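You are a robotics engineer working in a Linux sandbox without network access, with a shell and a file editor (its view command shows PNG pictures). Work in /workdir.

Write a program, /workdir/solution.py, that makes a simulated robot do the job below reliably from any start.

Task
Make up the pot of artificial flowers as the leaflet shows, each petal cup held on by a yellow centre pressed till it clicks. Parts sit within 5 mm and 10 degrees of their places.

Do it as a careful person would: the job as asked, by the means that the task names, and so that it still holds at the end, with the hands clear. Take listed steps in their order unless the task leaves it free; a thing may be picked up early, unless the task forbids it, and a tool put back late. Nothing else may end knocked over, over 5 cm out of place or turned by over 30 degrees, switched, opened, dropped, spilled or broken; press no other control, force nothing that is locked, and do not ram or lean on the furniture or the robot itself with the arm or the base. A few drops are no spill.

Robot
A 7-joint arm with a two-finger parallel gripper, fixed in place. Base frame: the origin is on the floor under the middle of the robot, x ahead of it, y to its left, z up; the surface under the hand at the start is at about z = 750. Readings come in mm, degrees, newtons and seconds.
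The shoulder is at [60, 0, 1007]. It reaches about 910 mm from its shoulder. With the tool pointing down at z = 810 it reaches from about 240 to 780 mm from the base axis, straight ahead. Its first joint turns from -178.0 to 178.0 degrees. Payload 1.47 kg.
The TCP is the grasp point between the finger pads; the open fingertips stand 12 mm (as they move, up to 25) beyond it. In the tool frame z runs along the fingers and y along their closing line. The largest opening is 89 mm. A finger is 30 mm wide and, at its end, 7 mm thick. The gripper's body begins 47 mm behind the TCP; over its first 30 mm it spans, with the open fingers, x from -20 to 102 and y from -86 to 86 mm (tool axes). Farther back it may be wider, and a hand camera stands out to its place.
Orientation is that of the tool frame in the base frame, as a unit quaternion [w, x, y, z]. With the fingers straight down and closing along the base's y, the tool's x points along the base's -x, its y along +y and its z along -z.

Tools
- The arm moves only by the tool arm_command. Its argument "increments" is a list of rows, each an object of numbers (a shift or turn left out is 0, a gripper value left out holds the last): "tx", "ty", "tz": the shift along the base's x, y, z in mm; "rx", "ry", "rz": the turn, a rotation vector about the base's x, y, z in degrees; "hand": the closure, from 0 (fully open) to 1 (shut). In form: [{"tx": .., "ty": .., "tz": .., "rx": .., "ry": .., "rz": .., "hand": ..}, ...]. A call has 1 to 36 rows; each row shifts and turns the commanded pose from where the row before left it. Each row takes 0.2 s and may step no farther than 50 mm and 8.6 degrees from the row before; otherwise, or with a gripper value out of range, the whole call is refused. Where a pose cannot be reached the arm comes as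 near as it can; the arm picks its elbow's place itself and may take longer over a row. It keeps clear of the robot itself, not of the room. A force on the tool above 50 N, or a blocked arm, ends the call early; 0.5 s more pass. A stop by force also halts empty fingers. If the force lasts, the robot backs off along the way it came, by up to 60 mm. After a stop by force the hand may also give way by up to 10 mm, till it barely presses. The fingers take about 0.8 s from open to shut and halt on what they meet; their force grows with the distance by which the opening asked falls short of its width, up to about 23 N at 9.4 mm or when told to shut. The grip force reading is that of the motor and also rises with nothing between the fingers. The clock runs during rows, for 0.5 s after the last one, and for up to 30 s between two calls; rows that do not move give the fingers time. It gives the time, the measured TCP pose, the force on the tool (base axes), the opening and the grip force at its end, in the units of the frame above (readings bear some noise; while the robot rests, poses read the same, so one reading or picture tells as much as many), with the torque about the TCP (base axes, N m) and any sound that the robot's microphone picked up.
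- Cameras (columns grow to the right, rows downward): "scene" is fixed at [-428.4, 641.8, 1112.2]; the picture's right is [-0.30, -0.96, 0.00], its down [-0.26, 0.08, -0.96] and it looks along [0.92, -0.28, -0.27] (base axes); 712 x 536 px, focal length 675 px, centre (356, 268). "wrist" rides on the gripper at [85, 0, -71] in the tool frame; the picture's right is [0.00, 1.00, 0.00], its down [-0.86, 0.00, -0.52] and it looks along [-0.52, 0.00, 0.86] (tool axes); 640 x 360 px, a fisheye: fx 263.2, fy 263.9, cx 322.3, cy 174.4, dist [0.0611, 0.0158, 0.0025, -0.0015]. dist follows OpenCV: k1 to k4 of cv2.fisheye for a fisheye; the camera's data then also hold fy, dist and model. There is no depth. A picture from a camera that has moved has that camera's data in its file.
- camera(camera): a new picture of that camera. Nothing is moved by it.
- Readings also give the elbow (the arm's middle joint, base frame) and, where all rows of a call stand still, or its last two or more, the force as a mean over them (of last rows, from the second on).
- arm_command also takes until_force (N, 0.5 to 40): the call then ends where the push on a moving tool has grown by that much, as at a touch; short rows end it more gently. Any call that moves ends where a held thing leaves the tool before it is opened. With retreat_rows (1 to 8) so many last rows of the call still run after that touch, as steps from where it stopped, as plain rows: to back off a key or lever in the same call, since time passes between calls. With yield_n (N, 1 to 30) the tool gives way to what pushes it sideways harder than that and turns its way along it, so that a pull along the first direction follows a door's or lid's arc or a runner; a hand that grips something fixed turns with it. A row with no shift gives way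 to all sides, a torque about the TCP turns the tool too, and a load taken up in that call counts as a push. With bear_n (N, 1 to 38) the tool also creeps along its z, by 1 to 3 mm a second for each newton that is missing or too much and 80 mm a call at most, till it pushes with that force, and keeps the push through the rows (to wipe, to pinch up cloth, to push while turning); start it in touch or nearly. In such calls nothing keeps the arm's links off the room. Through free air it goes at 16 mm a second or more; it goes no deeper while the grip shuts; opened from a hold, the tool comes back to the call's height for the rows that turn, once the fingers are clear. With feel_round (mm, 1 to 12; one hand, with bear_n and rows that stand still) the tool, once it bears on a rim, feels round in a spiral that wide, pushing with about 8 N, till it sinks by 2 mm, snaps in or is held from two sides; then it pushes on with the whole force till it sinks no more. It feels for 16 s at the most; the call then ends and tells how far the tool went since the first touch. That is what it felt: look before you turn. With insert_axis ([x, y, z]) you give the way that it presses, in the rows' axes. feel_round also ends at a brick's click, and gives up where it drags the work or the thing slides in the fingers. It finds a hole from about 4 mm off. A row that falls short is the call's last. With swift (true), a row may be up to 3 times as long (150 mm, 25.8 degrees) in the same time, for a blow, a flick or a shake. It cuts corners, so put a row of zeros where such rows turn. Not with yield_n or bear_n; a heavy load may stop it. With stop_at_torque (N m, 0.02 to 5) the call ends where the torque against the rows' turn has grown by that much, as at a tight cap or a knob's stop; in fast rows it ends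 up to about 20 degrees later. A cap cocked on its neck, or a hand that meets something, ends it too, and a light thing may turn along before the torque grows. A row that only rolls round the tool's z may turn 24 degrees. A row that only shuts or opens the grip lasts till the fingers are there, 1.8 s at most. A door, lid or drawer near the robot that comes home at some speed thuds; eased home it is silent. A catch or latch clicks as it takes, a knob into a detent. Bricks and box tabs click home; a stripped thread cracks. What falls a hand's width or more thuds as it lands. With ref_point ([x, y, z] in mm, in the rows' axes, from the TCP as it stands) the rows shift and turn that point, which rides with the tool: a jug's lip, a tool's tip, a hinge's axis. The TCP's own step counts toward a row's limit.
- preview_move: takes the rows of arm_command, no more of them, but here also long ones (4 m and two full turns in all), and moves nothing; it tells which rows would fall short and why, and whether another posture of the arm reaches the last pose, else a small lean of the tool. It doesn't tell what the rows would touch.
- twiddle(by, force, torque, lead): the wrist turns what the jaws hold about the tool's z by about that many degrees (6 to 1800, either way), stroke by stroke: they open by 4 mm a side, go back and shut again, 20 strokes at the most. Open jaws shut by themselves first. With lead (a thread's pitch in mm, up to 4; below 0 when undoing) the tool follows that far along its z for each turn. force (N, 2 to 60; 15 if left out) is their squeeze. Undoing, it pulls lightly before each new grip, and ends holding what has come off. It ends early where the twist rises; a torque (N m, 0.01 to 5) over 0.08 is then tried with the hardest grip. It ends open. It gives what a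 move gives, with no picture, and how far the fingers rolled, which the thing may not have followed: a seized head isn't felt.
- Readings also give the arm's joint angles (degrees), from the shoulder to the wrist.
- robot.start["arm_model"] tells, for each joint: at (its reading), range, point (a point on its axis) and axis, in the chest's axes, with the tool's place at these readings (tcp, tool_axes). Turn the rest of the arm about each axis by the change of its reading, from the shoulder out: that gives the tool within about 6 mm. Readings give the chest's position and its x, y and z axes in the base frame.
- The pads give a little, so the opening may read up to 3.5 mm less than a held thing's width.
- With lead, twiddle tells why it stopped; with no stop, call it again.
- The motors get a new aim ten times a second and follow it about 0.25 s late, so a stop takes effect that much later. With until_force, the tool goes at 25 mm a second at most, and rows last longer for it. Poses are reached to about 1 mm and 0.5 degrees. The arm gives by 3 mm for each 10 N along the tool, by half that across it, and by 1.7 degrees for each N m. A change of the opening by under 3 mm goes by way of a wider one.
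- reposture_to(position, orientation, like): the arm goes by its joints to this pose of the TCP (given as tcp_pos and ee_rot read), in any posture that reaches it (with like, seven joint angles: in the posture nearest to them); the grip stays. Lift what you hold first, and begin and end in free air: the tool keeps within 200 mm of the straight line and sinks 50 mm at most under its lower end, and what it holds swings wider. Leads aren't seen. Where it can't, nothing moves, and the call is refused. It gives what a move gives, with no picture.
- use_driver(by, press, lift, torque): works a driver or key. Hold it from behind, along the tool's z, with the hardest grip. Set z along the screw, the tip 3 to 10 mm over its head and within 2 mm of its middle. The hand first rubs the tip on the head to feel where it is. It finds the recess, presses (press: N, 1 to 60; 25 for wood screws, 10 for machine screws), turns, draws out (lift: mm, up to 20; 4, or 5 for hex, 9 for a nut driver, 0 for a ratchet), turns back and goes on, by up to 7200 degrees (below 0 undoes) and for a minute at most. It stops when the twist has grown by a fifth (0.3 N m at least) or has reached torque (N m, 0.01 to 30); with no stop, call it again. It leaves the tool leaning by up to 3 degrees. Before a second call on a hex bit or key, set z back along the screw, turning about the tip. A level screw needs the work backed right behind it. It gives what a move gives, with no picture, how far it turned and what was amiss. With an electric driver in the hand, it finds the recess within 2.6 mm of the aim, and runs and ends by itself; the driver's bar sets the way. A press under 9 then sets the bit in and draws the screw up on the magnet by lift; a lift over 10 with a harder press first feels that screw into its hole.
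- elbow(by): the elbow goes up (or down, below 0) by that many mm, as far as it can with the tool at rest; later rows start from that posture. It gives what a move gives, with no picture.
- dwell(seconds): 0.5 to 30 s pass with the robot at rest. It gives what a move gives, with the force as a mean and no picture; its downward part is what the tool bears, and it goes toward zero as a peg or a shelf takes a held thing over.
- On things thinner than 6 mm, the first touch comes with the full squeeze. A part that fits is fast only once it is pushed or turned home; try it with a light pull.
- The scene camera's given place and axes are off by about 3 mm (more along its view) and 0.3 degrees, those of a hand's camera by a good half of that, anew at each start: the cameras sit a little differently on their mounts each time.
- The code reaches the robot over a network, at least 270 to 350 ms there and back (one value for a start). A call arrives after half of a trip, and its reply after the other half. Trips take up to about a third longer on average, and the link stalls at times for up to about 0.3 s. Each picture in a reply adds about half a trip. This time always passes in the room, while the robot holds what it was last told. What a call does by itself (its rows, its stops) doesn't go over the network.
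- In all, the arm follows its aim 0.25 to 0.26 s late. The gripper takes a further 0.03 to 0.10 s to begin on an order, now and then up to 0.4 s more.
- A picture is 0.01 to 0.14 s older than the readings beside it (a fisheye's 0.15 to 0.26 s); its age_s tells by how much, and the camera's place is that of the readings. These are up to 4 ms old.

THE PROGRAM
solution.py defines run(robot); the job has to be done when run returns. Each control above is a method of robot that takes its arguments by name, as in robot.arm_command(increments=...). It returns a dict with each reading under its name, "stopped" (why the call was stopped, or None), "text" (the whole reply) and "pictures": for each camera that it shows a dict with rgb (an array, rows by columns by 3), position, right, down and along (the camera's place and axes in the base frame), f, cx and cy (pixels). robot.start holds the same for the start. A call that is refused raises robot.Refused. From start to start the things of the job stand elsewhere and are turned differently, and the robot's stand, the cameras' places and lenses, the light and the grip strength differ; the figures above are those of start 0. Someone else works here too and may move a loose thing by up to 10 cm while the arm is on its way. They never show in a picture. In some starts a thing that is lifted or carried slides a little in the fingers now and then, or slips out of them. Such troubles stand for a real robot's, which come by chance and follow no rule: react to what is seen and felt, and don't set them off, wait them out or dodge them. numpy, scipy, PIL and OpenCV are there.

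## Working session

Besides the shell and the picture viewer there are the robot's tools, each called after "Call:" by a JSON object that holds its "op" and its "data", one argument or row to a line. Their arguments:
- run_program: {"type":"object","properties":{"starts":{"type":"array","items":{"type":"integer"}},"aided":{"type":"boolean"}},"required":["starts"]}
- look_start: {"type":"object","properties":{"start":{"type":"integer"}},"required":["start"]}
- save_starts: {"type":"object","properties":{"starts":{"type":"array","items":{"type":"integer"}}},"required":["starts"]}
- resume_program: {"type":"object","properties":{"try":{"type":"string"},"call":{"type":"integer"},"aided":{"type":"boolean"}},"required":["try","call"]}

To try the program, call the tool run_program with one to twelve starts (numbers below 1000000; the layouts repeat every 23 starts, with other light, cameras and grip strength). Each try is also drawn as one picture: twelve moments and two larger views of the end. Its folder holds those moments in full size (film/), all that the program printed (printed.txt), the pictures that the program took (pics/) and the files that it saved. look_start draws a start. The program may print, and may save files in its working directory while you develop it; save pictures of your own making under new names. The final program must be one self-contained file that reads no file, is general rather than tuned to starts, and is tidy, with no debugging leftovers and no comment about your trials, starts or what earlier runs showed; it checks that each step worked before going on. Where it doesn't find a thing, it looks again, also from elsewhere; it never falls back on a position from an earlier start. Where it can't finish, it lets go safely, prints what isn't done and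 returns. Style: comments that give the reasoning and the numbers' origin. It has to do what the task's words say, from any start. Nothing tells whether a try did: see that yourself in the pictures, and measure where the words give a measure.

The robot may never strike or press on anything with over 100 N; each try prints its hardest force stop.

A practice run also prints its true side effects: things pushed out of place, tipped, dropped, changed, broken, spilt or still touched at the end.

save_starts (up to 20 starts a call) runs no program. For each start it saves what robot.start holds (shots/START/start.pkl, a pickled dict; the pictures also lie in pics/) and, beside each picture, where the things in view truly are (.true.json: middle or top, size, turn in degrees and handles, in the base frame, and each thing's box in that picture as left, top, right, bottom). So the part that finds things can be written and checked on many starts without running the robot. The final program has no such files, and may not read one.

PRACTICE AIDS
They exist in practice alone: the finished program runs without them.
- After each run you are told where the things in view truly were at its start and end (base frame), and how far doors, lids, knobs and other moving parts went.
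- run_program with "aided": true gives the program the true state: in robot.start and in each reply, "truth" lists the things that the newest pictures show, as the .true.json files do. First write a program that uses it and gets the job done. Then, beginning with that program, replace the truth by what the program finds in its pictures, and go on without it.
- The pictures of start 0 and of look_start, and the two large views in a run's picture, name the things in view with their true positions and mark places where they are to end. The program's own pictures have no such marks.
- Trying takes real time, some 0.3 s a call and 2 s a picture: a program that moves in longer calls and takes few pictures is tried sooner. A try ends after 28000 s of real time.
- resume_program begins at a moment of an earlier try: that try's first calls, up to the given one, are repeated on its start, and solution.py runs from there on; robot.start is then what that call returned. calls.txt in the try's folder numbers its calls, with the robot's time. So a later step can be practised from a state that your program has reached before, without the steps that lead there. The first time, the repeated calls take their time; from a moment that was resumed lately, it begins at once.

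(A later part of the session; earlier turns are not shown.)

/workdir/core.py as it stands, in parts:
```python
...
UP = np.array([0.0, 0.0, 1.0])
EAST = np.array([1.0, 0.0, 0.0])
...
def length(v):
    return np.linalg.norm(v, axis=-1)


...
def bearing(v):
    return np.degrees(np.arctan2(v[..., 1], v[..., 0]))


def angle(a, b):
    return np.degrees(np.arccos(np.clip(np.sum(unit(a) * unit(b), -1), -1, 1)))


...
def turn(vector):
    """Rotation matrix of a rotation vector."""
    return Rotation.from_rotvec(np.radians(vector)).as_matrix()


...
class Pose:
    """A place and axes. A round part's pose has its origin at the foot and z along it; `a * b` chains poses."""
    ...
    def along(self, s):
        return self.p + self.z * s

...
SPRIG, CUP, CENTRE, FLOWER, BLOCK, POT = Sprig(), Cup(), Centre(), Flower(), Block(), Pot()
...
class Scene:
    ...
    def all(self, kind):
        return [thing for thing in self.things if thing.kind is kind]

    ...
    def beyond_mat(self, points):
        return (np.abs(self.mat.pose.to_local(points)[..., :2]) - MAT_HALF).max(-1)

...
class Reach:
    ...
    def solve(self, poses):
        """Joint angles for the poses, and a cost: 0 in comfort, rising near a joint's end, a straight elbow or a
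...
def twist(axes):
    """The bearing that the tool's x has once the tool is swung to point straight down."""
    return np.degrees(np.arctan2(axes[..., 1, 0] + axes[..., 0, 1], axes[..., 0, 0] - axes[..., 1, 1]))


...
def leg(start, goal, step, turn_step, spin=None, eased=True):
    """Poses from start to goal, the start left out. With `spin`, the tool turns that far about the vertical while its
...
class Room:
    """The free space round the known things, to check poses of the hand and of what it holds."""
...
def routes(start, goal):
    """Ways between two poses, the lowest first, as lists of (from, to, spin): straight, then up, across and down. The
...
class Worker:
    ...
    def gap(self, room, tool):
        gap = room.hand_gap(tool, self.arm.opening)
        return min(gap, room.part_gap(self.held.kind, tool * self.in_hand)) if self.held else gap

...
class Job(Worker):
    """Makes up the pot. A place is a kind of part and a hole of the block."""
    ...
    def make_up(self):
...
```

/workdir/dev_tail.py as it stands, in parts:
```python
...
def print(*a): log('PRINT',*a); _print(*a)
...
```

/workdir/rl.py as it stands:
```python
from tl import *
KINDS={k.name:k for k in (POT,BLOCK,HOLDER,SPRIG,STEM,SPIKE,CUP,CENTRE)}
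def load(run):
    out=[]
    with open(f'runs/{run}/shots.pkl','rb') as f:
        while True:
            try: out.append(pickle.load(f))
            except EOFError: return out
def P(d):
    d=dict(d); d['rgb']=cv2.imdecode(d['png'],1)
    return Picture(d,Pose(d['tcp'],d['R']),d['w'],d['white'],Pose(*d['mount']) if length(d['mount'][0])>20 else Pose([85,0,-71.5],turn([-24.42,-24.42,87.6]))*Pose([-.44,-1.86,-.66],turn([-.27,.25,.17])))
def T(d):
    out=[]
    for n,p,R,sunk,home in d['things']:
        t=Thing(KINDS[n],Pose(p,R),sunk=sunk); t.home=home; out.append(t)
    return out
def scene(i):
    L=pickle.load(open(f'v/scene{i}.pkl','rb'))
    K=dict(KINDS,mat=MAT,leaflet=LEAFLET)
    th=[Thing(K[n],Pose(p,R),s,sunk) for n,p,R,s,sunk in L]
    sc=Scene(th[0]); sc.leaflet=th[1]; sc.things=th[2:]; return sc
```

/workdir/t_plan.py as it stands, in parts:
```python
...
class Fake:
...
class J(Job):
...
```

```bash
cd /workdir && cat src/c_parts.py; cat dev_tail.py; cat t_plan.py
```

```text
# ---------------------------------------------------------------------------------------------------------- the things

TABLE_Z = 750.0
MAT_Z = 758.0


class Edges:
    """An outline as pairs of points, one just inside and one just outside. A pair scores 1 where its colour is at the
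    inner point alone; the logarithmic DARK map scores that for a step of about 1 to 2 in brightness."""

    def __init__(self, inner, outer, colour, weight):
        self.inner, self.outer = inner, outer
        self.colour = np.broadcast_to(colour, len(inner))
        self.weight = np.broadcast_to(weight, len(inner))

    @staticmethod
    def across(points, normals, slack, colour, weight=1.0):
        return Edges(points - normals * slack, points + normals * slack, colour, weight)

    @staticmethod
    def joined(parts):
        return Edges(*(np.concatenate([getattr(part, name) for part in parts])
                       for name in ("inner", "outer", "colour", "weight")))

    def only(self, keep):
        return Edges(self.inner[keep], self.outer[keep], self.colour[keep], self.weight[keep])


def ring_edges(middle, radius, slack, colour, weight=1.0, count=12):
    out = heading(np.arange(count) * 360 / count)
    return Edges(middle + out * max(radius - slack, 0), middle + out * (radius + slack), colour, weight)


def square_sides(half, span, count):
    """Points along the four sides of a square, within `span` of each side's middle, and their outward normals."""
    out = np.repeat(heading([0, 90, 180, 270]), count, 0)
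    along = np.tile(np.linspace(-span, span, count), 4)[:, None]
    return out * half + np.cross(UP, out) * along, out


def box_balls(half, height, step=6.0):
    """Small balls (x, y, z, radius) over the sides and top of a square box."""
    across = np.linspace(1 - half, half - 1, int(2 * half / step) + 2)
    grid = np.stack(np.meshgrid(across, across, np.linspace(1, height - 1, int(height / step) + 2)), -1).reshape(-1, 3)
    skin = grid[(np.abs(grid[:, :2]).max(1) > half - 1.1) | (grid[:, 2] > height - 1.1)]
    return np.c_[skin, np.ones(len(skin))]


def shell_balls(profile, ball, step=5.0):
    """Balls of one size that line a solid of revolution, given as (height, radius) pairs."""
    heights, radii = np.array(profile, float).T
    balls = []
    for s in np.linspace(heights[0] + ball / 2, heights[-1] - ball / 2, int(np.ptp(heights) / step) + 2):
        radius = np.interp(s, heights, radii)
        count = int(2 * np.pi * (radius - ball) / step) + 1 if radius > ball else 1
        points = heading(np.arange(count) * 360 / count) * max(radius - ball, 0) + UP * s
        balls.append(np.c_[points, np.full(count, min(ball, radius))])
    return np.concatenate(balls)


class Kind:
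    """What a kind of thing looks like (`edges`) and the room it takes (`balls`). All sizes were measured in close
    pictures of the hand's camera. `middle` is the height of the point that a fit turns it about."""
    round = False
    symmetry = 90.0

    def __init__(self, name, height, middle, balls):
        self.name, self.height, self.middle, self.balls = name, height, middle, balls


class Rod(Kind):
    """A round part made of convex pieces: (colour, weight, profile as (height, radius) pairs)."""
    round = True

    def __init__(self, name, middle, pieces):
        self.pieces = [(colour, weight, np.array(profile, float)) for colour, weight, profile in pieces]
        balls = np.concatenate([shell_balls(profile, 3.0, 4.0) for _, _, profile in self.pieces])
        super().__init__(name, self.pieces[-1][2][-1, 0], middle, balls)

    def radius(self, heights):
        return np.max([np.interp(heights, *profile.T, left=0, right=0) for _, _, profile in self.pieces], 0)

    def edges(self, eye, slack):
        """The silhouette from `eye`, which lies in the part's x-z plane."""
        parts = []
        for colour, weight, profile in self.pieces:
            low, high = profile[0, 0], profile[-1, 0]
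            heights = np.linspace(low + 2, high - 2, int((high - low) / 6) + 2)
            radii = np.interp(heights, *profile.T)[:, None]
            for side in heading([90, 270]):
                axis = heights[:, None] * UP
                parts.append(Edges(axis + side * np.maximum(radii - slack, 0), axis + side * (radii + slack),
                                   colour, weight))
            # At the two ends, the outline is the piece's farthest point in each direction across the view.
            view = unit(UP * (low + high) / 2 - eye)
            around = np.array([-60, -30, 0, 30, 60, 120, 150, 180, 210, 240.0])[:, None]
            normals = cos(around) * np.cross(view, heading(90)) + sin(around) * heading(90)
            level = normals * [1, 1, 0]
            far = profile[np.argmax(normals[:, 2:] * profile[:, 0] + length(level)[:, None] * profile[:, 1], 1)]
            parts.append(Edges.across(far[:, :1] * UP + unit(level) * far[:, 1:], normals, slack, colour, weight))
        edges = Edges.joined(parts)
        return edges.only(~self.covers(edges.outer, eye))

    def covers(self, points, eye):
        """Whether the part itself lies on the line of sight to each point."""
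        heights = np.arange(0, self.height + 0.1, 1.0)
        sight = (points - eye)[:, None]
        hits = eye + sight * ((heights - eye[2]) / (sight[..., 2] + 1e-6))[..., None]
        return (length(hits[..., :2]) < self.radius(heights)).any(1)


class Foot(Kind):
    """The end of a shaft, alone or with the rest of its outline. Pairs across the shaft count for it above the foot
    and against it beyond, so that a fit cannot gain by leaving out a faint end."""
    round = True

    def __init__(self, rod, alone=False):
        super().__init__(rod.name, rod.height, rod.middle, rod.balls)
        self.rod, self.alone = rod, alone

    def edges(self, eye, slack):
        slant = max(angle(eye, UP), 12.0)
        end = min(height - radius / np.tan(np.radians(slant)) for height, radius in SHAFT)
        steps = np.tile(np.arange(-5.5, 6), 2)
        axis = UP * (end + steps[:, None] * slack / sin(slant))
        foot = Edges(axis, axis + np.repeat(heading([90, 270]), 12, 0) * (4 + slack), OLIVE, 2 * np.sign(steps))
        return foot if self.alone else Edges.joined([foot, self.rod.edges(eye, slack)])


class Sprig(Rod):
    LEAVES = np.array([[46, 4], [58, 11], [72, 20], [86, 25.0]])

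    def __init__(self):
        super().__init__("leaf sprig", 66.0, [(OLIVE, 1.0, [(0, 1.3), (3, 2.9), (46, 2.9)]),
                                              (LIME, 1.0, [(84, 4.5), (89, 6), (98, 6), (105, 2.5)])])
        self.core = self.balls
        self.balls = np.concatenate([self.core, shell_balls(self.LEAVES, 4.0, 7.0)])

    def edges(self, eye, slack):
        """The leaves have no steady outline: they count as green near the axis and nothing green well beyond it."""
        heights = np.tile(np.arange(54, 80, 6.0), 2)[:, None]
        sides = np.repeat(heading([90, 270]), len(heights) // 2, 0) * np.interp(heights, *self.LEAVES.T)
        leaves = Edges(heights * UP + 0.35 * sides, heights * UP + sides + unit(sides) * 9, GREEN, 0.7)
        solid = super().edges(eye, slack)
        return Edges.joined([solid.only(np.abs(solid.outer[:, 2] - 66) > 22), leaves])


class Centre(Rod):
    def __init__(self):
        super().__init__("flower centre", 12.0, [(YELLOW, 1.0, [(0, 4.3), (2.5, 6.1), (22, 6.1), (25, 4.5)])])

    def edges(self, eye, slack):
        """From below its socket shows too, which tells the foot from the head."""
        outline = super().edges(eye, slack)
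        socket = ring_edges(0 * UP, 2.2, min(slack, 1.5), DARK)
        return Edges.joined([outline, socket]) if unit(eye)[2] < -0.5 else outline


class Cup(Kind):
    round = True
    FLOOR, DISC, HOLE = 6.8, 8.5, 2.25          # height of the green disc inside the cup, its radius, its hole's
    WALL = np.array([[0, 9], [4, 17], [10, 22], [18, 24.5], [24, 24.0]])

    def __init__(self):
        super().__init__("petal cup", 24.0, self.FLOOR, shell_balls(self.WALL, 2.5))

    def edges(self, eye, slack):
        floor = Edges.joined([ring_edges(UP * self.FLOOR, self.DISC, slack, LIME, count=24),
                              ring_edges(UP * self.FLOOR, self.HOLE, min(slack, 2), DARK)])
        # The near petals hide what is seen through the wall below their notches, at a height of 17 mm.
        sight = unit(eye - floor.outer)
        crossing = floor.outer + sight * (17 - self.FLOOR) / np.maximum(sight[:, 2:], 0.05)
        return Edges.joined([floor.only(length(crossing[:, :2]) < 22), self.outside(eye, slack)])

    def outside(self, eye, slack):
        """The silhouette of the wall, which its six petals make wavy by about 2 mm."""
        view = unit(UP * 12 - eye)
        around = np.arange(0, 360, 15.0)[:, None]
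        normals = cos(around) * np.cross(view, heading(90)) + sin(around) * heading(90)
        level = normals * [1, 1, 0]
        wall = np.minimum(self.WALL, [21, 23.5])
        far = wall[np.argmax(normals[:, 2:] * wall[:, 0] + length(level)[:, None] * wall[:, 1], 1)]
        return Edges.across(far[:, :1] * UP + unit(level) * far[:, 1:], normals, slack + 1.5, PALE, 0.7)


class Flower(Kind):
    """A stem with a cup on it: the cup's floor and wall, the pin above the floor, and the shaft well below."""
    round = True

    def __init__(self):
        super().__init__("flower", STEM.height, CUP_SEAT + Cup.FLOOR, STEM.balls)

    def edges(self, eye, slack):
        cup, stem = CUP.edges(eye - UP * CUP_SEAT, slack), STEM.edges(eye, slack)
        cup = cup.only(cup.colour != DARK)
        pin = stem.only(stem.inner[:, 2] > self.middle + 1)
        sight = unit(eye - stem.inner)
        beside_cup = length((stem.inner + sight * (self.height - stem.inner[:, 2:]) / sight[:, 2:])[:, :2]) > 30
        return Edges.joined([Edges(cup.inner + UP * CUP_SEAT, cup.outer + UP * CUP_SEAT, cup.colour, cup.weight),
                             Edges(pin.inner, pin.outer, DARK, pin.weight), stem.only(beside_cup)])


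class Box(Kind):
    def __init__(self, name, half, height, colour):
        super().__init__(name, height, height, box_balls(half, height))
        self.half, self.colour = half, colour

    def edges(self, eye, slack):
        """A side's lower edge bounds the box where that side is seen, else its upper edge does."""
        points, out = square_sides(self.half, 0.75 * self.half, 6)
        hidden = (out @ eye < self.half)[:, None]
        return Edges.across(points + UP * self.height * hidden, out, slack, self.colour)


class Block(Box):
    PITCH, BORE, DEPTH = 20.0, 3.95, 29.3
    CORNERS = [(1, 1), (-1, 1), (-1, -1), (1, -1)]
    SIDES = [(1, 0), (0, 1), (-1, 0), (0, -1)]
    MIDDLE = [(0, 0)]

    def __init__(self):
        super().__init__("stem block", 29.0, 34.0, GREEN)

    def hole(self, key):
        """A hole's mouth and axis in the block's frame. As in the leaflet, the corner holes lean outward by 30 degrees
        and the side holes by 15."""
        mouth = np.array([key[0] * self.PITCH, key[1] * self.PITCH, self.height])
        return Pose(mouth, frame(leaning(15.0 * (abs(key[0]) + abs(key[1])), bearing(mouth))))

    def edges(self, eye, slack):
        return Edges.joined([super().edges(eye, slack), Holes(self.CORNERS + self.SIDES + self.MIDDLE).edges(eye, slack)])


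class Holes(Kind):
    """Some of the block's holes, which are all that shows well of it once it is in the green insert of the pot."""

    def __init__(self, keys):
        super().__init__("holes", BLOCK.height, BLOCK.height, BLOCK.balls)
        self.keys = keys

    def edges(self, eye, slack):
        parts = []
        for hole in map(BLOCK.hole, self.keys):
            rim = hole.to_world(heading(np.arange(0, 360, 36.0)) * Block.BORE)
            rim -= hole.z * (rim[:, 2:] - self.height) / hole.z[2]
            parts.append(Edges.across(rim, unit(rim - hole.p), min(slack, 3.5), DARK))
        return Edges.joined(parts)


class Pot(Box):
    INSERT, INSERT_TOP, POCKET_FLOOR = 40.8, 61.5, 44.0

    def __init__(self):
        super().__init__("pot", 49.0, 66.0, PALE)
        rounded = length(np.maximum(np.abs(self.balls[:, :2]) - 33, 0)) < 18
        self.balls = self.balls[rounded & (np.abs(self.balls[:, :2]).max(1) > 30)]

    def edges(self, eye, slack):
        """The green insert in its white rim. From a slant the near rim, 3 mm farther out, hides the insert's edge."""
        points, out = square_sides(self.INSERT, 28, 10)
        behind_rim = (out @ eye - self.INSERT > 0.5 * (eye[2] - self.INSERT_TOP))[:, None]
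        points = points + UP * self.INSERT_TOP + (out * 3 + UP * (self.height - self.INSERT_TOP)) * behind_rim
        return Edges.across(points, out, slack, GREEN)


class Sheet(Kind):
    """A rectangle that stands out from the wooden table; its x runs away from the robot."""

    def __init__(self, name, corners, sides):
        super().__init__(name, 0.0, 0.0, np.zeros((0, 4)))
        self.corners, self.sides = np.array(corners, float), sides

    def edges(self, eye, slack):
        parts = []
        for side, count in self.sides:
            a, b = self.corners[side], self.corners[(side + 1) % 4]
            points = a + (b - a) * np.linspace(0.06, 0.94, count)[:, None]
            parts.append(Edges.across(points, unit((a + b) / 2 - self.corners.mean(0)), slack, BARE))
        return Edges.joined(parts)


SHAFT = [(0, 1.3), (3, 2.85)]
STEM = Rod("flower stem", 110.0, [(OLIVE, 1.0, SHAFT + [(100, 2.85)]),
                                  (OLIVE, 1.5, [(100.5, 3.2), (109, 7), (113, 7)]),
                                  (OLIVE, 1.5, [(113, 2), (124.5, 2), (126, 1.1)])])
SPIKE = Rod("bud spike", 147.0, [(OLIVE, 1.0, SHAFT + [(121, 2.85)]),
                                 (LIME, 1.0, [(121, 3), (127, 8), (162, 8), (172, 2.5)])])
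CUP_SEAT, CENTRE_SEAT = 111.5, 117.0            # heights of their undersides on a stem
SPRIG, CUP, CENTRE, FLOWER, BLOCK, POT = Sprig(), Cup(), Centre(), Flower(), Block(), Pot()
HOLDER = Box("holder", 12.0, 33.0, TAN)
HOLDER_FLOOR = 4.0                              # a stem's foot stands this high in its holder
MAT_HALF = np.array([166.0, 321.0])
MAT = Sheet("mat", np.c_[MAT_HALF * [[-1, -1], [1, -1], [1, 1], [-1, 1]], np.zeros(4)],
            [(0, 10), (1, 20), (2, 10), (3, 20)])
LEAFLET_HALF, LEAFLET_LEAN, LEAFLET_SLOPE = 212.0, 26.0, 300.0
LEAFLET = Sheet("leaflet", [[0, -LEAFLET_HALF, 0], leaning(LEAFLET_LEAN, 0) * 60 + [0, -LEAFLET_HALF, 0],
                            leaning(LEAFLET_LEAN, 0) * 60 + [0, LEAFLET_HALF, 0], [0, LEAFLET_HALF, 0]],
                [(0, 5), (2, 5), (3, 30)])


class Thing:
    """One thing of the job. `sunk` is the length from its foot that a holder or a hole hides; `home` its place in the
    finished pot, once it is there; `views` the pictures that show it where it is now."""

    def __init__(self, kind, pose, score=1.0, sunk=0.0):
        self.kind, self.pose, self.score, self.sunk = kind, pose, score, sunk
        self.home, self.views = None, []

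    @property
    def middle(self):
        return self.pose.along(self.kind.middle)

    @property
    def tilt(self):
        return angle(self.pose.z, UP)

    def edges(self, eye, slack):
        edges = self.kind.edges(eye, slack)
        return edges.only(edges.inner[:, 2] > self.sunk + 2) if self.sunk else edges

    def balls(self):
        return np.c_[self.pose.to_world(self.kind.balls[:, :3]), self.kind.balls[:, 3]]


# ---- dev only
import pickle,time,traceback,os
_L=open('log.txt','w'); _N=[0]; _META=[]; _J=[None]
def _f(x):
    if isinstance(x,Thing): return '<%s %s t%.1f b%.0f s%.2f>'%(x.kind.name.split()[-1],_f(x.pose.along(x.kind.height/2)),x.tilt,bearing(x.pose.z) if x.kind.round else x.pose.yaw,x.score)
    if isinstance(x,(float,np.floating)): return '%.2f'%x
    if isinstance(x,np.ndarray): return '['+' '.join('%.1f'%v if x.size<4 else '%.2f'%v for v in x.ravel())+']'
    if isinstance(x,(list,tuple)): return '('+' '.join(map(_f,x))+')'
    return str(x)
def log(*a): _L.write('c%d p%d '%(_N[0],len(_META)-1)+' '.join(map(_f,a))+'\n'); _L.flush()
_print=print
def print(*a): log('PRINT',*a); _print(*a)
class _R:
    def __init__(s,r): s.r=r; s.start=r.start; s.Refused=r.Refused; s.truth=None
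    def __getattr__(s,n):
        def f(**k):
            o=getattr(s.r,n)(**k); _N[0]+=1
            if n=='camera': s.truth=o.get('truth'); s.last=o['pictures'][k['camera']]
            ex=[l for l in o['text'].split('\n') if l and not l.startswith(('clock','tcp_pos','ee_rot','wrist_force','moment','width','grasp_force','joint','elbow','chest','mean force'))] if n!='camera' else []
            if ex and not ('until_force' in k and len(ex)==1 and o['stopped'] and 'left' not in ex[0]): log('   >>',ex)
            return o
        return f
_pic=Worker.picture
def _picture(s):
    p=_pic(s); d={k:v for k,v in s.robot.last.items() if k!='rgb'}
    d.update(joints=s.arm.joints,elbow=s.arm.elbow,held=s.held.kind.name if s.held else None,ih=(s.in_hand.p,s.in_hand.R,s.hold.height) if s.held else None,call=_N[0],tcp=p.tool.p,R=p.tool.R,w=s.arm.opening,white=s.white,mount=(s.mount.p,s.mount.R),truth=s.robot.truth,png=cv2.imencode('.png',p.rgb)[1],
        things=[(t.kind.name,)+((lambda q:(q.p,q.R))(p.tool*s.in_hand if t is s.held else t.pose))+(t.sunk,t.home) for t in (s.scene.things if s.scene else [])])
    _META.append(1)
    with open('shots.pkl','ab') as f: pickle.dump(d,f)
    return p
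Worker.picture=_picture
_run=run
def run(robot):
    t0=time.time()
    try: _run(_R(robot))
    except Exception: log(traceback.format_exc()); raise
    finally: log('END cpu %.0f real %.0f'%(time.process_time(),time.time()-t0))
from rl import *
import sys
st0=pickle.load(open('shots/7/start.pkl','rb'))
class Fake:
    def __init__(s): 
        s.start=st0; s.p=Pose([460,200,1110],tool_axes(heading(-65)*24,25)); s.w=88.9; s.t=0; s.job=None
    def reply(s):
        x,y,z,w=Rotation.from_matrix(s.p.R).as_quat()
        return {'ee_rot':[w,x,y,z],'tcp_pos':s.p.p,'width':s.w,'joint angles':[0]*7,'wrist_force':[0,0,0],'elbow':[*(s.p.p[:2]*.2+[48,0]),1300],'stopped':None,'text':''}
    def arm_command(s,increments,**k):
        for r in increments:
            s.p=Pose(s.p.p+[r.get(a,0) for a in('tx','ty','tz')],turn([r.get(a,0) for a in('rx','ry','rz')])@s.p.R)
            if 'hand' in r: s.w=88.9*(1-r['hand']) if r['hand']<1 else s.gw
        s.t+=.2*len(increments)+.9; return s.reply()
    def elbow(s,by): return s.reply()
    def reposture_to(s,position,orientation,like):
        w,x,y,z=orientation; s.p=Pose(position,Rotation.from_quat([x,y,z,w]).as_matrix()); s.t+=4; return s.reply()
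OUT=[]
class J(Job):
    def picture(s): s.robot.t+=.6; return None
    def refit(s,*a): pass
    def inspect_ends(s,c):
        for side in (180,0): s.look(c.middle,135,45,[bearing(c.pose.z)+side])
    def measure_held(s,p): return True
    def track_pot(s,*p): return True
    def track_stem(s,h,p): return True
    def check(s,t): pass
    def search(s,t): pass
    def grasp(s,t,tool,hold): s.robot.gw=hold.width; OUT.append('%s'%(hold.name[:3],) if hold not in HOLDS[t.kind][:2] else ''); super().grasp(t,tool,hold)
    def push(s,kind,tool,seat): s.arm.feel(tool,1.5,3); return True
    def find_table(s): s.arm.note(s.robot.reply()); s.arm.aim=s.arm.pose
    def need(s,k):
        if not s.scene.loose(k): raise Setback('none')
        return s.scene.loose(k)
    def put_down(s,seats=None):
        t=s.held; s.scene.explain=lambda *a: Thing(t.kind,t.pose); super().put_down(seats); OUT.append('->t%d'%t.tilt)
def lg(*a):
    if a[0]=='==' and OUT and OUT[-1].startswith(('!!','|')): return
    if a[0]=='==': OUT.append('|'+a[1].split()[-1][:3])
    if a[0]=='fetch': OUT.append('%.1f'%a[3])
    if a[0]=='shift': OUT.append('SHIFT%.1f/%d'%a[1:3])
    if a[0].startswith('travel'): OUT.append('REPOSTURE')
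core.match=lambda *a:0; core.log=lg; core.print=lambda s: OUT.append('!!'+s[-22:]) if not any(o=='!!'+s[-22:] for o in OUT[-6:]) else None
if __name__=='__main__':
  for i in map(int,sys.argv[1:]):
    OUT.clear(); t0=time.process_time(); r=Fake(); j=J(r); j.scene=scene(i)
    for c in j.scene.all(CENTRE):
        if c.tilt>45 and j.scene.beyond_mat(c.pose.p)>j.scene.beyond_mat(c.pose.along(25)): c.pose=c.pose*Pose(UP*25,turn(EAST*180))
    for c in j.scene.all(CENTRE):
        if c.tilt<10: c.pose=Pose([*c.pose.p[:2],758 if c.pose.p[2]>755 else 750])
    for c in j.scene.all(CUP):
        if j.scene.beyond_mat(c.pose.p)<-10: c.pose=Pose([*c.pose.p[:2],758])
    j.make_up()
    print(i,'cpu %.0f robot %.0f'%(time.process_time()-t0,r.t),' '.join(o for o in OUT if o),flush=True)
```

```bash
cd /workdir && (nohup python t_plan.py 1 2 3 4 11 12 13 > v/plan_a.txt 2>&1 &) ; (nohup python t_plan.py 14 15 16 19 20 21 > v/plan_b.txt 2>&1 &) ; sleep 420; cat v/plan_a.txt v/plan_b.txt
```

```text
1 cpu 20 robot 789 |blo 0.1 |spr 1.6 |spr 4.0 (96, 65, 9) |spr inf SHIFT1.9/16 (30, 77, 0) ->t78 1.1 |spr inf SHIFT6.6/16 (30, -55, 9) ->t78 1.4 |ste 1.4 |ste 1.2 |ste 1.1 |ste 1.2 |cup 0.8 |cup 0.7 |cup 0.7 |cup 2.4 (17, -10, 0) |cen 0.8 |cen 0.7 |cen 0.7 |cen 0.7 |spi 0.0
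2 cpu 22 robot 706 |blo 0.1 |spr 1.4 REPOSTURE |spr 2.8 (96, 65, 9) |spr 4.2 (96, 65, 9) REPOSTURE |spr inf SHIFT10.0/16 (30, 77, 0) REPOSTURE ->t78 1.1 |ste 1.6 |ste 1.2 |ste 1.2 |ste 1.2 |cup 0.9 |cup 0.7 |cup 2.8 (17, -10, 0) |cup !!petal cup: none 0.9 |cen 0.7 |cen 0.7 |spi 0.0 |cup !!petal cup: none
3 cpu 18 robot 820 |blo 0.0 |spr 1.1 |spr 1.5 (96, 55, 9) |spr 3.7 (96, 65, 9) |spr inf SHIFT1.6/16 (30, -77, 0) ->t78 1.3 |ste 1.4 |ste 1.2 |ste 1.1 |ste 1.2 |cup 0.8 |cup 0.7 |cup 0.7 |cup 9.5 SHIFT1.5/7 (17, 15, 0) ->t0 0.7 |cen 0.8 |cen 0.7 |cen 0.7 |cen 0.9 |spi 0.0
4 cpu 25 robot 803 |blo 0.2 |spr 1.7 (96, 55, 9) |spr 3.3 (96, 55, 9) |spr inf SHIFT3.8/16 (95, 95, 10) ->t78 1.1 |spr inf SHIFT3.4/16 (30, 77, 0) ->t78 1.2 |ste 1.4 |ste 1.2 |ste 1.1 |ste 1.8 (110, 15, 0) |cup 3.2 (17, -10, 0) |cup 0.7 |cup 0.7 |cup 2.3 (17, -10, 0) |cen 3.7 (20, -20, -8) |cen 0.7 |cen 2.2 (20, -10, -8) |cen 4.0 (20, -20, -8) |spi 0.1
11 cpu 65 robot 1007 |blo 0.2 |spr 1.1 |spr 1.0 |spr 3.1 (96, 65, 9) |spr inf SHIFTinf/16 !!be grasped where it is inf SHIFTinf/16 |spr inf SHIFTinf/16 |spr inf SHIFTinf/16 !!be grasped where it is inf SHIFTinf/16 |spr inf SHIFTinf/16 |spr 1.2 (110, 15, 0) |ste 1.2 |ste 1.2 |ste 1.2 |cup 2.8 (17, -10, 0) |cup 1.0 |cup 1.5 |cup 3.7 (17, -20, 0) REPOSTURE |cen 3.1 (20, -10, -8) |cen 0.7 |cen 0.7 |cen 3.0 (20, -10, -8) |spi 0.1 |spr inf SHIFT7.2/16 (12, 77, 0) ->t78 4.4 (96, 35, 9) REPOSTURE REPOSTURE !! is no clear way there ->t78 4.4 (96, 35, 9) REPOSTURE REPOSTURE |spr ->t78 4.4 (96, 35, 9) REPOSTURE REPOSTURE !! is no clear way there ->t78 4.4 (96, 35, 9) REPOSTURE REPOSTURE |spr ->t78 4.4 (96, 35, 9) REPOSTURE REPOSTURE !! is no clear way there ->t78 4.4 (96, 35, 9) REPOSTURE REPOSTURE |spr ->t78
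12 cpu 20 robot 781 |blo 0.2 |spr 1.8 |spr 2.3 |spr 7.0 REPOSTURE |spr inf SHIFT1.3/16 (30, 77, 0) ->t78 1.3 |ste 1.4 |ste 1.2 |ste 1.2 |ste 1.5 |cup 3.1 (17, -10, 0) |cup 0.7 |cup 1.6 |cup 2.7 (17, -10, 0) |cen 3.4 (20, -10, -8) |cen 0.7 |cen 0.7 |cen 0.7 |spi 0.0
13 cpu 28 robot 799 |blo 0.0 |spr 2.4 (96, 55, 9) |spr 2.6 (96, 65, 9) |spr inf SHIFT1.7/16 (30, -77, 0) ->t78 1.2 |spr inf SHIFT4.5/16 (30, -100, 0) ->t78 1.2 |ste 2.9 (110, 15, 0) REPOSTURE |ste 1.5 (110, 15, 0) |ste 1.6 (110, 15, 0) |ste 1.9 (110, 15, 0) |cup 4.1 (17, -20, 0) |cup 0.7 |cup 0.8 |cup 3.5 (17, -10, 0) |cen 4.0 (20, -20, -8) |cen 0.7 |cen 0.7 |cen 0.7 |spi 0.1
14 cpu 11 robot 746 |blo 0.5 (28, 0, 10) |spr 1.3 |spr 1.2 |spr 2.6 (96, 55, 9) |spr 3.0 (96, 55, 9) |ste 1.2 |ste 1.2 |ste 1.2 |ste 1.5 |cup 0.7 |cup 0.7 |cup 0.9 |cup 2.9 |cen 0.7 |cen 0.7 |cen 0.7 |cen 1.2 |spi 0.0
15 cpu 20 robot 777 |blo 0.8 |spr 2.8 |spr 3.2 |spr 1.1 |spr inf SHIFT7.7/16 (95, 95, 10) ->t78 1.1 |ste 1.6 |ste 1.2 |ste 1.2 |ste 1.2 |cup 0.9 |cup 0.7 |cup 2.6 (17, -10, 0) |cup 3.5 (17, -20, 0) |cen 0.9 |cen 0.7 |cen 0.7 |cen 0.9 |spi 0.0
16 cpu 20 robot 760 |blo 0.2 |spr 1.5 |spr 2.0 (96, 55, 9) |spr 2.6 (96, 55, 9) |spr inf SHIFT2.1/16 (95, -95, -10) ->t78 1.2 |ste 3.6 (110, 15, 0) |ste 1.2 REPOSTURE |ste 1.2 |ste 1.7 (110, 15, 0) |cup 4.2 (17, -20, 0) |cup 0.7 |cup 0.7 |cup 1.1 |cen 4.1 (20, -20, -8) |cen 0.7 |cen 0.7 |cen 0.7 |spi 0.1
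19 cpu 21 robot 788 |blo 0.2 |spr 1.0 |spr 2.7 (96, 55, 9) |spr inf SHIFT1.5/16 (30, 77, 0) ->t78 1.1 |spr inf SHIFT1.6/16 (30, -77, 0) ->t78 1.2 |ste 1.4 |ste 1.2 |ste 1.5 (110, 15, 0) |ste 1.8 (110, 15, 0) |cup 3.1 (17, -10, 0) |cup 0.7 |cup 0.8 |cup 2.4 (17, -10, 0) |cen 3.3 (20, -10, -8) |cen 0.7 |cen 0.7 |cen 0.7 |spi 0.1
20 cpu 28 robot 830 |blo 0.1 |spr 1.5 (96, 55, 9) |spr 1.5 (96, 55, 9) |spr inf SHIFT6.2/16 (30, 77, -9) ->t78 1.1 |spr inf SHIFT7.6/16 (30, -77, 0) ->t78 1.2 |ste 1.5 REPOSTURE |ste 1.2 |ste 1.3 |ste 1.7 (110, 15, 0) |cup 3.1 (17, -10, 0) |cup 0.7 |cup 0.7 |cup 5.5 (17, -20, 0) REPOSTURE |cen 3.4 (20, -10, -8) |cen 0.7 |cen 0.7 |cen 0.7 |spi 0.1
21 cpu 21 robot 779 |blo 0.2 |spr 1.2 |spr 1.6 (96, 55, 9) |spr 8.1 (96, 65, 9) |spr inf SHIFT8.7/16 (12, 100, 0) ->t78 1.2 |ste 1.2 |ste 1.2 |ste 1.2 |ste 3.6 (110, 40, -12) |cup 0.7 |cup 0.7 |cup 0.7 |cup 0.7 |cen 0.7 |cen 0.7 |cen 0.7 |cen 0.7 |spi 0.0
```

```bash
cd /workdir && cat > t_route.py <<'E'
from t_plan import *
import t_plan
_cr=Job.clear_route
N=[0]
def cr(s,start,goal):
    r=_cr(s,start,goal)
    if r is None and N[0]<int(sys.argv[1]):
        N[0]+=1
        room=Room(s.scene,[s.held]); j,c=s.arm.reach.solve([start,goal])
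        np.set_printoptions(precision=0,suppress=True)
        print('FAIL held',s.held and s.held.kind.name,'start',start.p,'lean %.0f to %.0f tw %.0f'%(angle(start.z,-UP),bearing(start.z),twist(start.R)),j[0],'goal',goal.p,'lean %.0f to %.0f tw %.0f'%(angle(goal.z,-UP),bearing(goal.z),twist(goal.R)),j[1],'gaps %.1f %.1f'%(s.gap(room,start),s.gap(room,goal)))
        ends = [(end.p, min(s.gap(room, end) - 2, 14)) for end in (start, goal)]
        out=[]
        for route in routes(start, goal):
            poses = [pose for a, b, spin in route for pose in leg(a, b, 12, 5, spin, eased=False)]
            needs = [min([14] + [gap for at, gap in ends if length(pose.p - at) < 130]) for pose in poses]
            bad=[i for i,(pose,need) in enumerate(zip(poses,needs)) if s.gap(room,pose)<need]
            joints, costs = s.arm.reach.solve(poses)
            un=np.where(~np.isfinite(costs))[0]
            out.append('h%d:%s%s%s'%(max(b.p[2] for a,b,_ in route),' g%d-%d/%d'%(bad[0],bad[-1],len(poses)) if bad else '',' r%d-%d/%d%s'%(un[0],un[-1],len(poses),joints[un[len(un)//2]][[3,4,5,6]]) if len(un) else '',' J' if np.abs(np.diff(joints,axis=0)).max()>25 else ''))
        print('   ',' | '.join(out[::max(len(out)//8,1)]))
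    return r
J.clear_route=cr
for i in map(int,sys.argv[2:]):
    N[0]=0; print('==',i)
    r=Fake(); j=J(r); j.scene=scene(i)
    for c in j.scene.all(CENTRE):
        if c.tilt>45 and j.scene.beyond_mat(c.pose.p)>j.scene.beyond_mat(c.pose.along(25)): c.pose=c.pose*Pose(UP*25,turn(EAST*180))
    for c in j.scene.all(CENTRE):
        if c.tilt<10: c.pose=Pose([*c.pose.p[:2],758 if c.pose.p[2]>755 else 750])
    for c in j.scene.all(CUP):
        if j.scene.beyond_mat(c.pose.p)<-10: c.pose=Pose([*c.pose.p[:2],758])
    j.make_up()
E
(python t_route.py 2 2 10 11 > v/ra.txt 2>&1 &); python t_route.py 2 6 17 13 > v/rb.txt 2>&1; sleep 20; cat v/ra.txt v/rb.txt
```

```text
== 6
FAIL held None start [479. 109. 823.] lean 23 to -153 tw -2 [ 17.  22.   0. 112.  -4.  70.  21.] goal [475. 138. 808.] lean 37 to -22 tw -118 [  23.    5.    0.  146.  -88.   26. -137.] gaps 20.0 20.0
    h807: r24-25/30[ 145.  -69.   24. -172.] J | h853: r28-29/37[ 147.  -61.   27. -176.] J | h883: r31-32/42[ 147.  -58.   29. -176.] J | h943: r37-40/52[ 147.  -53.   35. -174.] J | h973: r41-46/57[ 147.  -51.   36. -176.] J | h1033: r47-56/67[145. -47.  39. 180.] J | h1063: r51-61/72[145. -46.  40. 179.] J | h1123: r61-71/82[145. -46.  40. 178.] J | h1153: r67-76/87[145. -47.  39. 180.] J
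FAIL held None start [ 490.  142. 1110.] lean 24 to 16 tw 16 [ 19. -23.   0. 125.  -1.  55.   3.] goal [475. 138. 808.] lean 37 to -22 tw -118 [  23.    5.    0.  146.  -88.   26. -137.] gaps 20.0 20.0
    h807: r25-26/32[ 148.  -71.   22. -177.] J | h1110: r38-48/59[145. -46.  40. 179.] J | h1110: r38-48/59[145. -46.  40. 179.] J | h1140: r42-52/63[144. -46.  40. 178.] J | h1140: r42-52/63[144. -46.  40. 178.] J | h1170: r47-57/68[145. -46.  40. 178.] J | h1170: r47-57/68[145. -46.  40. 178.] J
== 17
FAIL held leaf sprig start [265. 502. 836.] lean 9 to 44 tw -136 [  69.   19.    0.  119.   -6.   35. -150.] goal [484. 114. 816.] lean 4 to -170 tw 115 [  15.   10.    0.  131.    0.   43. -100.] gaps 5.2 20.0
    h815: g11-30/38 | h865: g2-20/46 | h895: g1-23/50 | h955: g1-2/60 | h985: g1-2/66 | h1045: g1-2/76 | h1075: g1-2/80 | h1135: g1-2/90 | h1165: g1-2/96
FAIL held flower stem start [237. 572. 934.] lean 1 to 155 tw -180 [  72.   26.    0.   87.    1.   66. -108.] goal [473. 450. 971.] lean 15 to -94 tw -94 [ 51.  43.   0.  53.  -9.  96. 145.] gaps 20.0 13.8
    h971: g47-62/64 | h971: g51-68/70 | h1001: g53-68/73 | h1031: g59-63/79 | h1061: r73-74/83[ 25.  -9. 116. 142.] | h1091: r62-81/89[  6.  -9. 126. 121.] | h1121: r46-85/93[  5.  -7. 129.  90.] | h1151: r18-91/99[  5.  -4. 129.  36.] | h1181: r18-96/103[  5.  -4. 131.  36.]
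== 13
FAIL held flower stem start [332. 604. 934.] lean 15 to 2 tw 180 [  70.   36.    0.   74.  -15.   65. -104.] goal [386. 531. 972.] lean 21 to -180 tw -46 [52. 48.  0. 46. 17. 99. 98.] gaps 20.0 13.9
    h971: g28-50/53 | h971: g4-52/61 | h1001: g4-52/63 | h1031: g33-41/69 | h1061: r60-65/73[ 17.  18. 119. 100.] | h1091: r52-71/78[  3.  17. 126.  90.] | h1121: r43-77/83[  5.  14. 126.  69.] | h1151: r31-82/88[  5.  11. 126.  48.] | h1181: r21-87/93[  5.   8. 126.  23.]
```

```bash
cd /workdir && sleep 45; cat v/ra.txt; python - <<'E'
import pickle
s=pickle.load(open('shots/7/start.pkl','rb'))
print(s['arm_model'])
E
```

```text
== 2
FAIL held None start [551. -66. 865.] lean 8 to 109 tw -30 [-10.  15.   0. 115.   9.  54.  14.] goal [ 515. -115.  831.] lean 30 to 50 tw 50 [ -23.   10.    0.  133.   49.   39. -113.] gaps 18.6 6.4
    h831: g6-17/20 | h864: g10-22/24 | h894: g15-27/29 | h924: g27-31/33 | h954: g33-37/39 | h984: g37-41/43 | h1014: g43-47/49 | h1044: g47-51/53 | h1074: g53-57/59 | h1104: g57-61/63 | h1134: g63-67/69 | h1164: g67-71/73
FAIL held leaf sprig start [548. 358. 812.] lean 25 to 175 tw -131 [ 31.  55.   0.  58.  14.  87. 159.] goal [440. -62. 952.] lean 38 to -103 tw 61 [ 10.  -5.   0. 129. -36.  76. -35.] gaps 16.9 13.3
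    h951: g0-43/46 | h951: g37-50/59 | h981: g43-53/64 | h1011: r16-16/68[ 24.  16. 119. 167.] | h1041: r16-22/74[  4.  17. 130. 170.] | h1071: r15-27/78[  5.  17. 132. 170.] | h1101: r15-33/84[  5.  17. 134. 170.] | h1131: r15-39/88[  5.  16. 137. 166.] | h1161: r15-46/94[  5.  15. 139. 161.]
== 10
FAIL held bud spike start [497. 401. 982.] lean 1 to -66 tw 120 [ 43.  24.   0.  82.  -1.  74. -77.] goal [ 387.  509. 1025.] lean 0 to 30 tw 120 [ 57.  27.   0.  72.  -0.  82. -63.] gaps 20.0 15.4
    h1024: g6-12/14 | h1024: g9-15/18 | h1024: g9-15/18 | h1054: g12-17/23 | h1054: g12-17/23 | h1084: g15-19/27 | h1084: g15-19/27 | h1114: g18-22/33 | h1114: g18-22/33 | h1144: r24-26/37[ 24.  -0. 113. -64.] | h1144: r24-26/37[ 24.  -0. 113. -64.] | h1174: r15-32/43[  5.  -0. 124. -68.] | h1174: r15-32/43[  5.  -0. 124. -68.]
FAIL held bud spike start [ 309.  406. 1196.] lean 24 to 53 tw 53 [ 60. -17.   0. 105.  -3.  68.   8.] goal [ 387.  509. 1025.] lean 0 to 30 tw 120 [ 57.  27.   0.  72.  -0.  82. -63.] gaps 20.0 15.4
    h1024: g7-12/18
== 11
FAIL held petal cup start [440. 257. 812.] lean 20 to 130 tw 130 [  27.   15.    0.  126.   27.   47. -123.] goal [546. 341. 999.] lean 19 to 22 tw 149 [  36.   10.    0.  105.   -6.   47. -109.] gaps 18.0 20.0
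    h999: g0-15/20 | h999: g1-5/29 | h999: g1-5/28 | h1029: g1-5/34 | h1029: g1-5/33 | h1059: g1-5/38 | h1059: g1-5/38 | h1089: g1-5/44 | h1089: g1-5/43 | h1119: g1-5/48 | h1119: g1-5/48 | h1149: g1-5/54 | h1149: g1-5/53 | h1179: g1-5/58 | h1179: g1-5/58
FAIL held leaf sprig start [483.  23. 817.] lean 43 to 80 tw 80 [ -15.   12.    0.  135.   57.   54. -138.] goal [541. 445. 953.] lean 24 to 140 tw -99 [ 34.  47.   0.  53.  23.  88. 131.] gaps 20.0 8.3
    h953: g24-41/43 | h953: g39-59/61 | h983: g42-61/63 | h1013: g49-66/68 | h1043: g52-70/72 | h1073: g63-75/77 | h1103: g68-79/81 | h1133: g73-84/86 | h1163: g77-89/91 r70-75/91[ 17.  26. 119. 143.]
{'at': [-78.32, -44.42, 49.35, 118.62, 32.13, 93.33, 143.53], 'range': [[-175.0, 175.0], [-116.0, 118.0], [-175.0, 175.0], [-3.0, 181.0], [-175.0, 175.0], [-95.0, 178.0], [-175.0, 175.0]], 'point': [[60.0, 0.0, 0.0], [60.0, 0.0, 0.0], [18.5, 200.8, 209.3], [62.4, 185.0, 233.2], [358.8, 17.1, 318.7], [358.8, 17.1, 318.7], [419.9, -28.1, 221.7]], 'axis': [[0.0, 0.0, 1.0], [0.9793, 0.2024, 0.0], [-0.1416, 0.6854, 0.7143], [0.5283, 0.6625, -0.531], [0.8027, -0.5935, 0.0582], [0.5945, 0.8041, 0.0], [0.0001, 0.0, -1.0]], 'slides': [False, False, False, False, False, False, False], 'tcp': [419.9, -28.1, 71.9], 'tool_axes': [[-1.0, 0.0002, -0.0001], [0.0002, 1.0, 0.0], [0.0001, 0.0, -1.0]]}
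```

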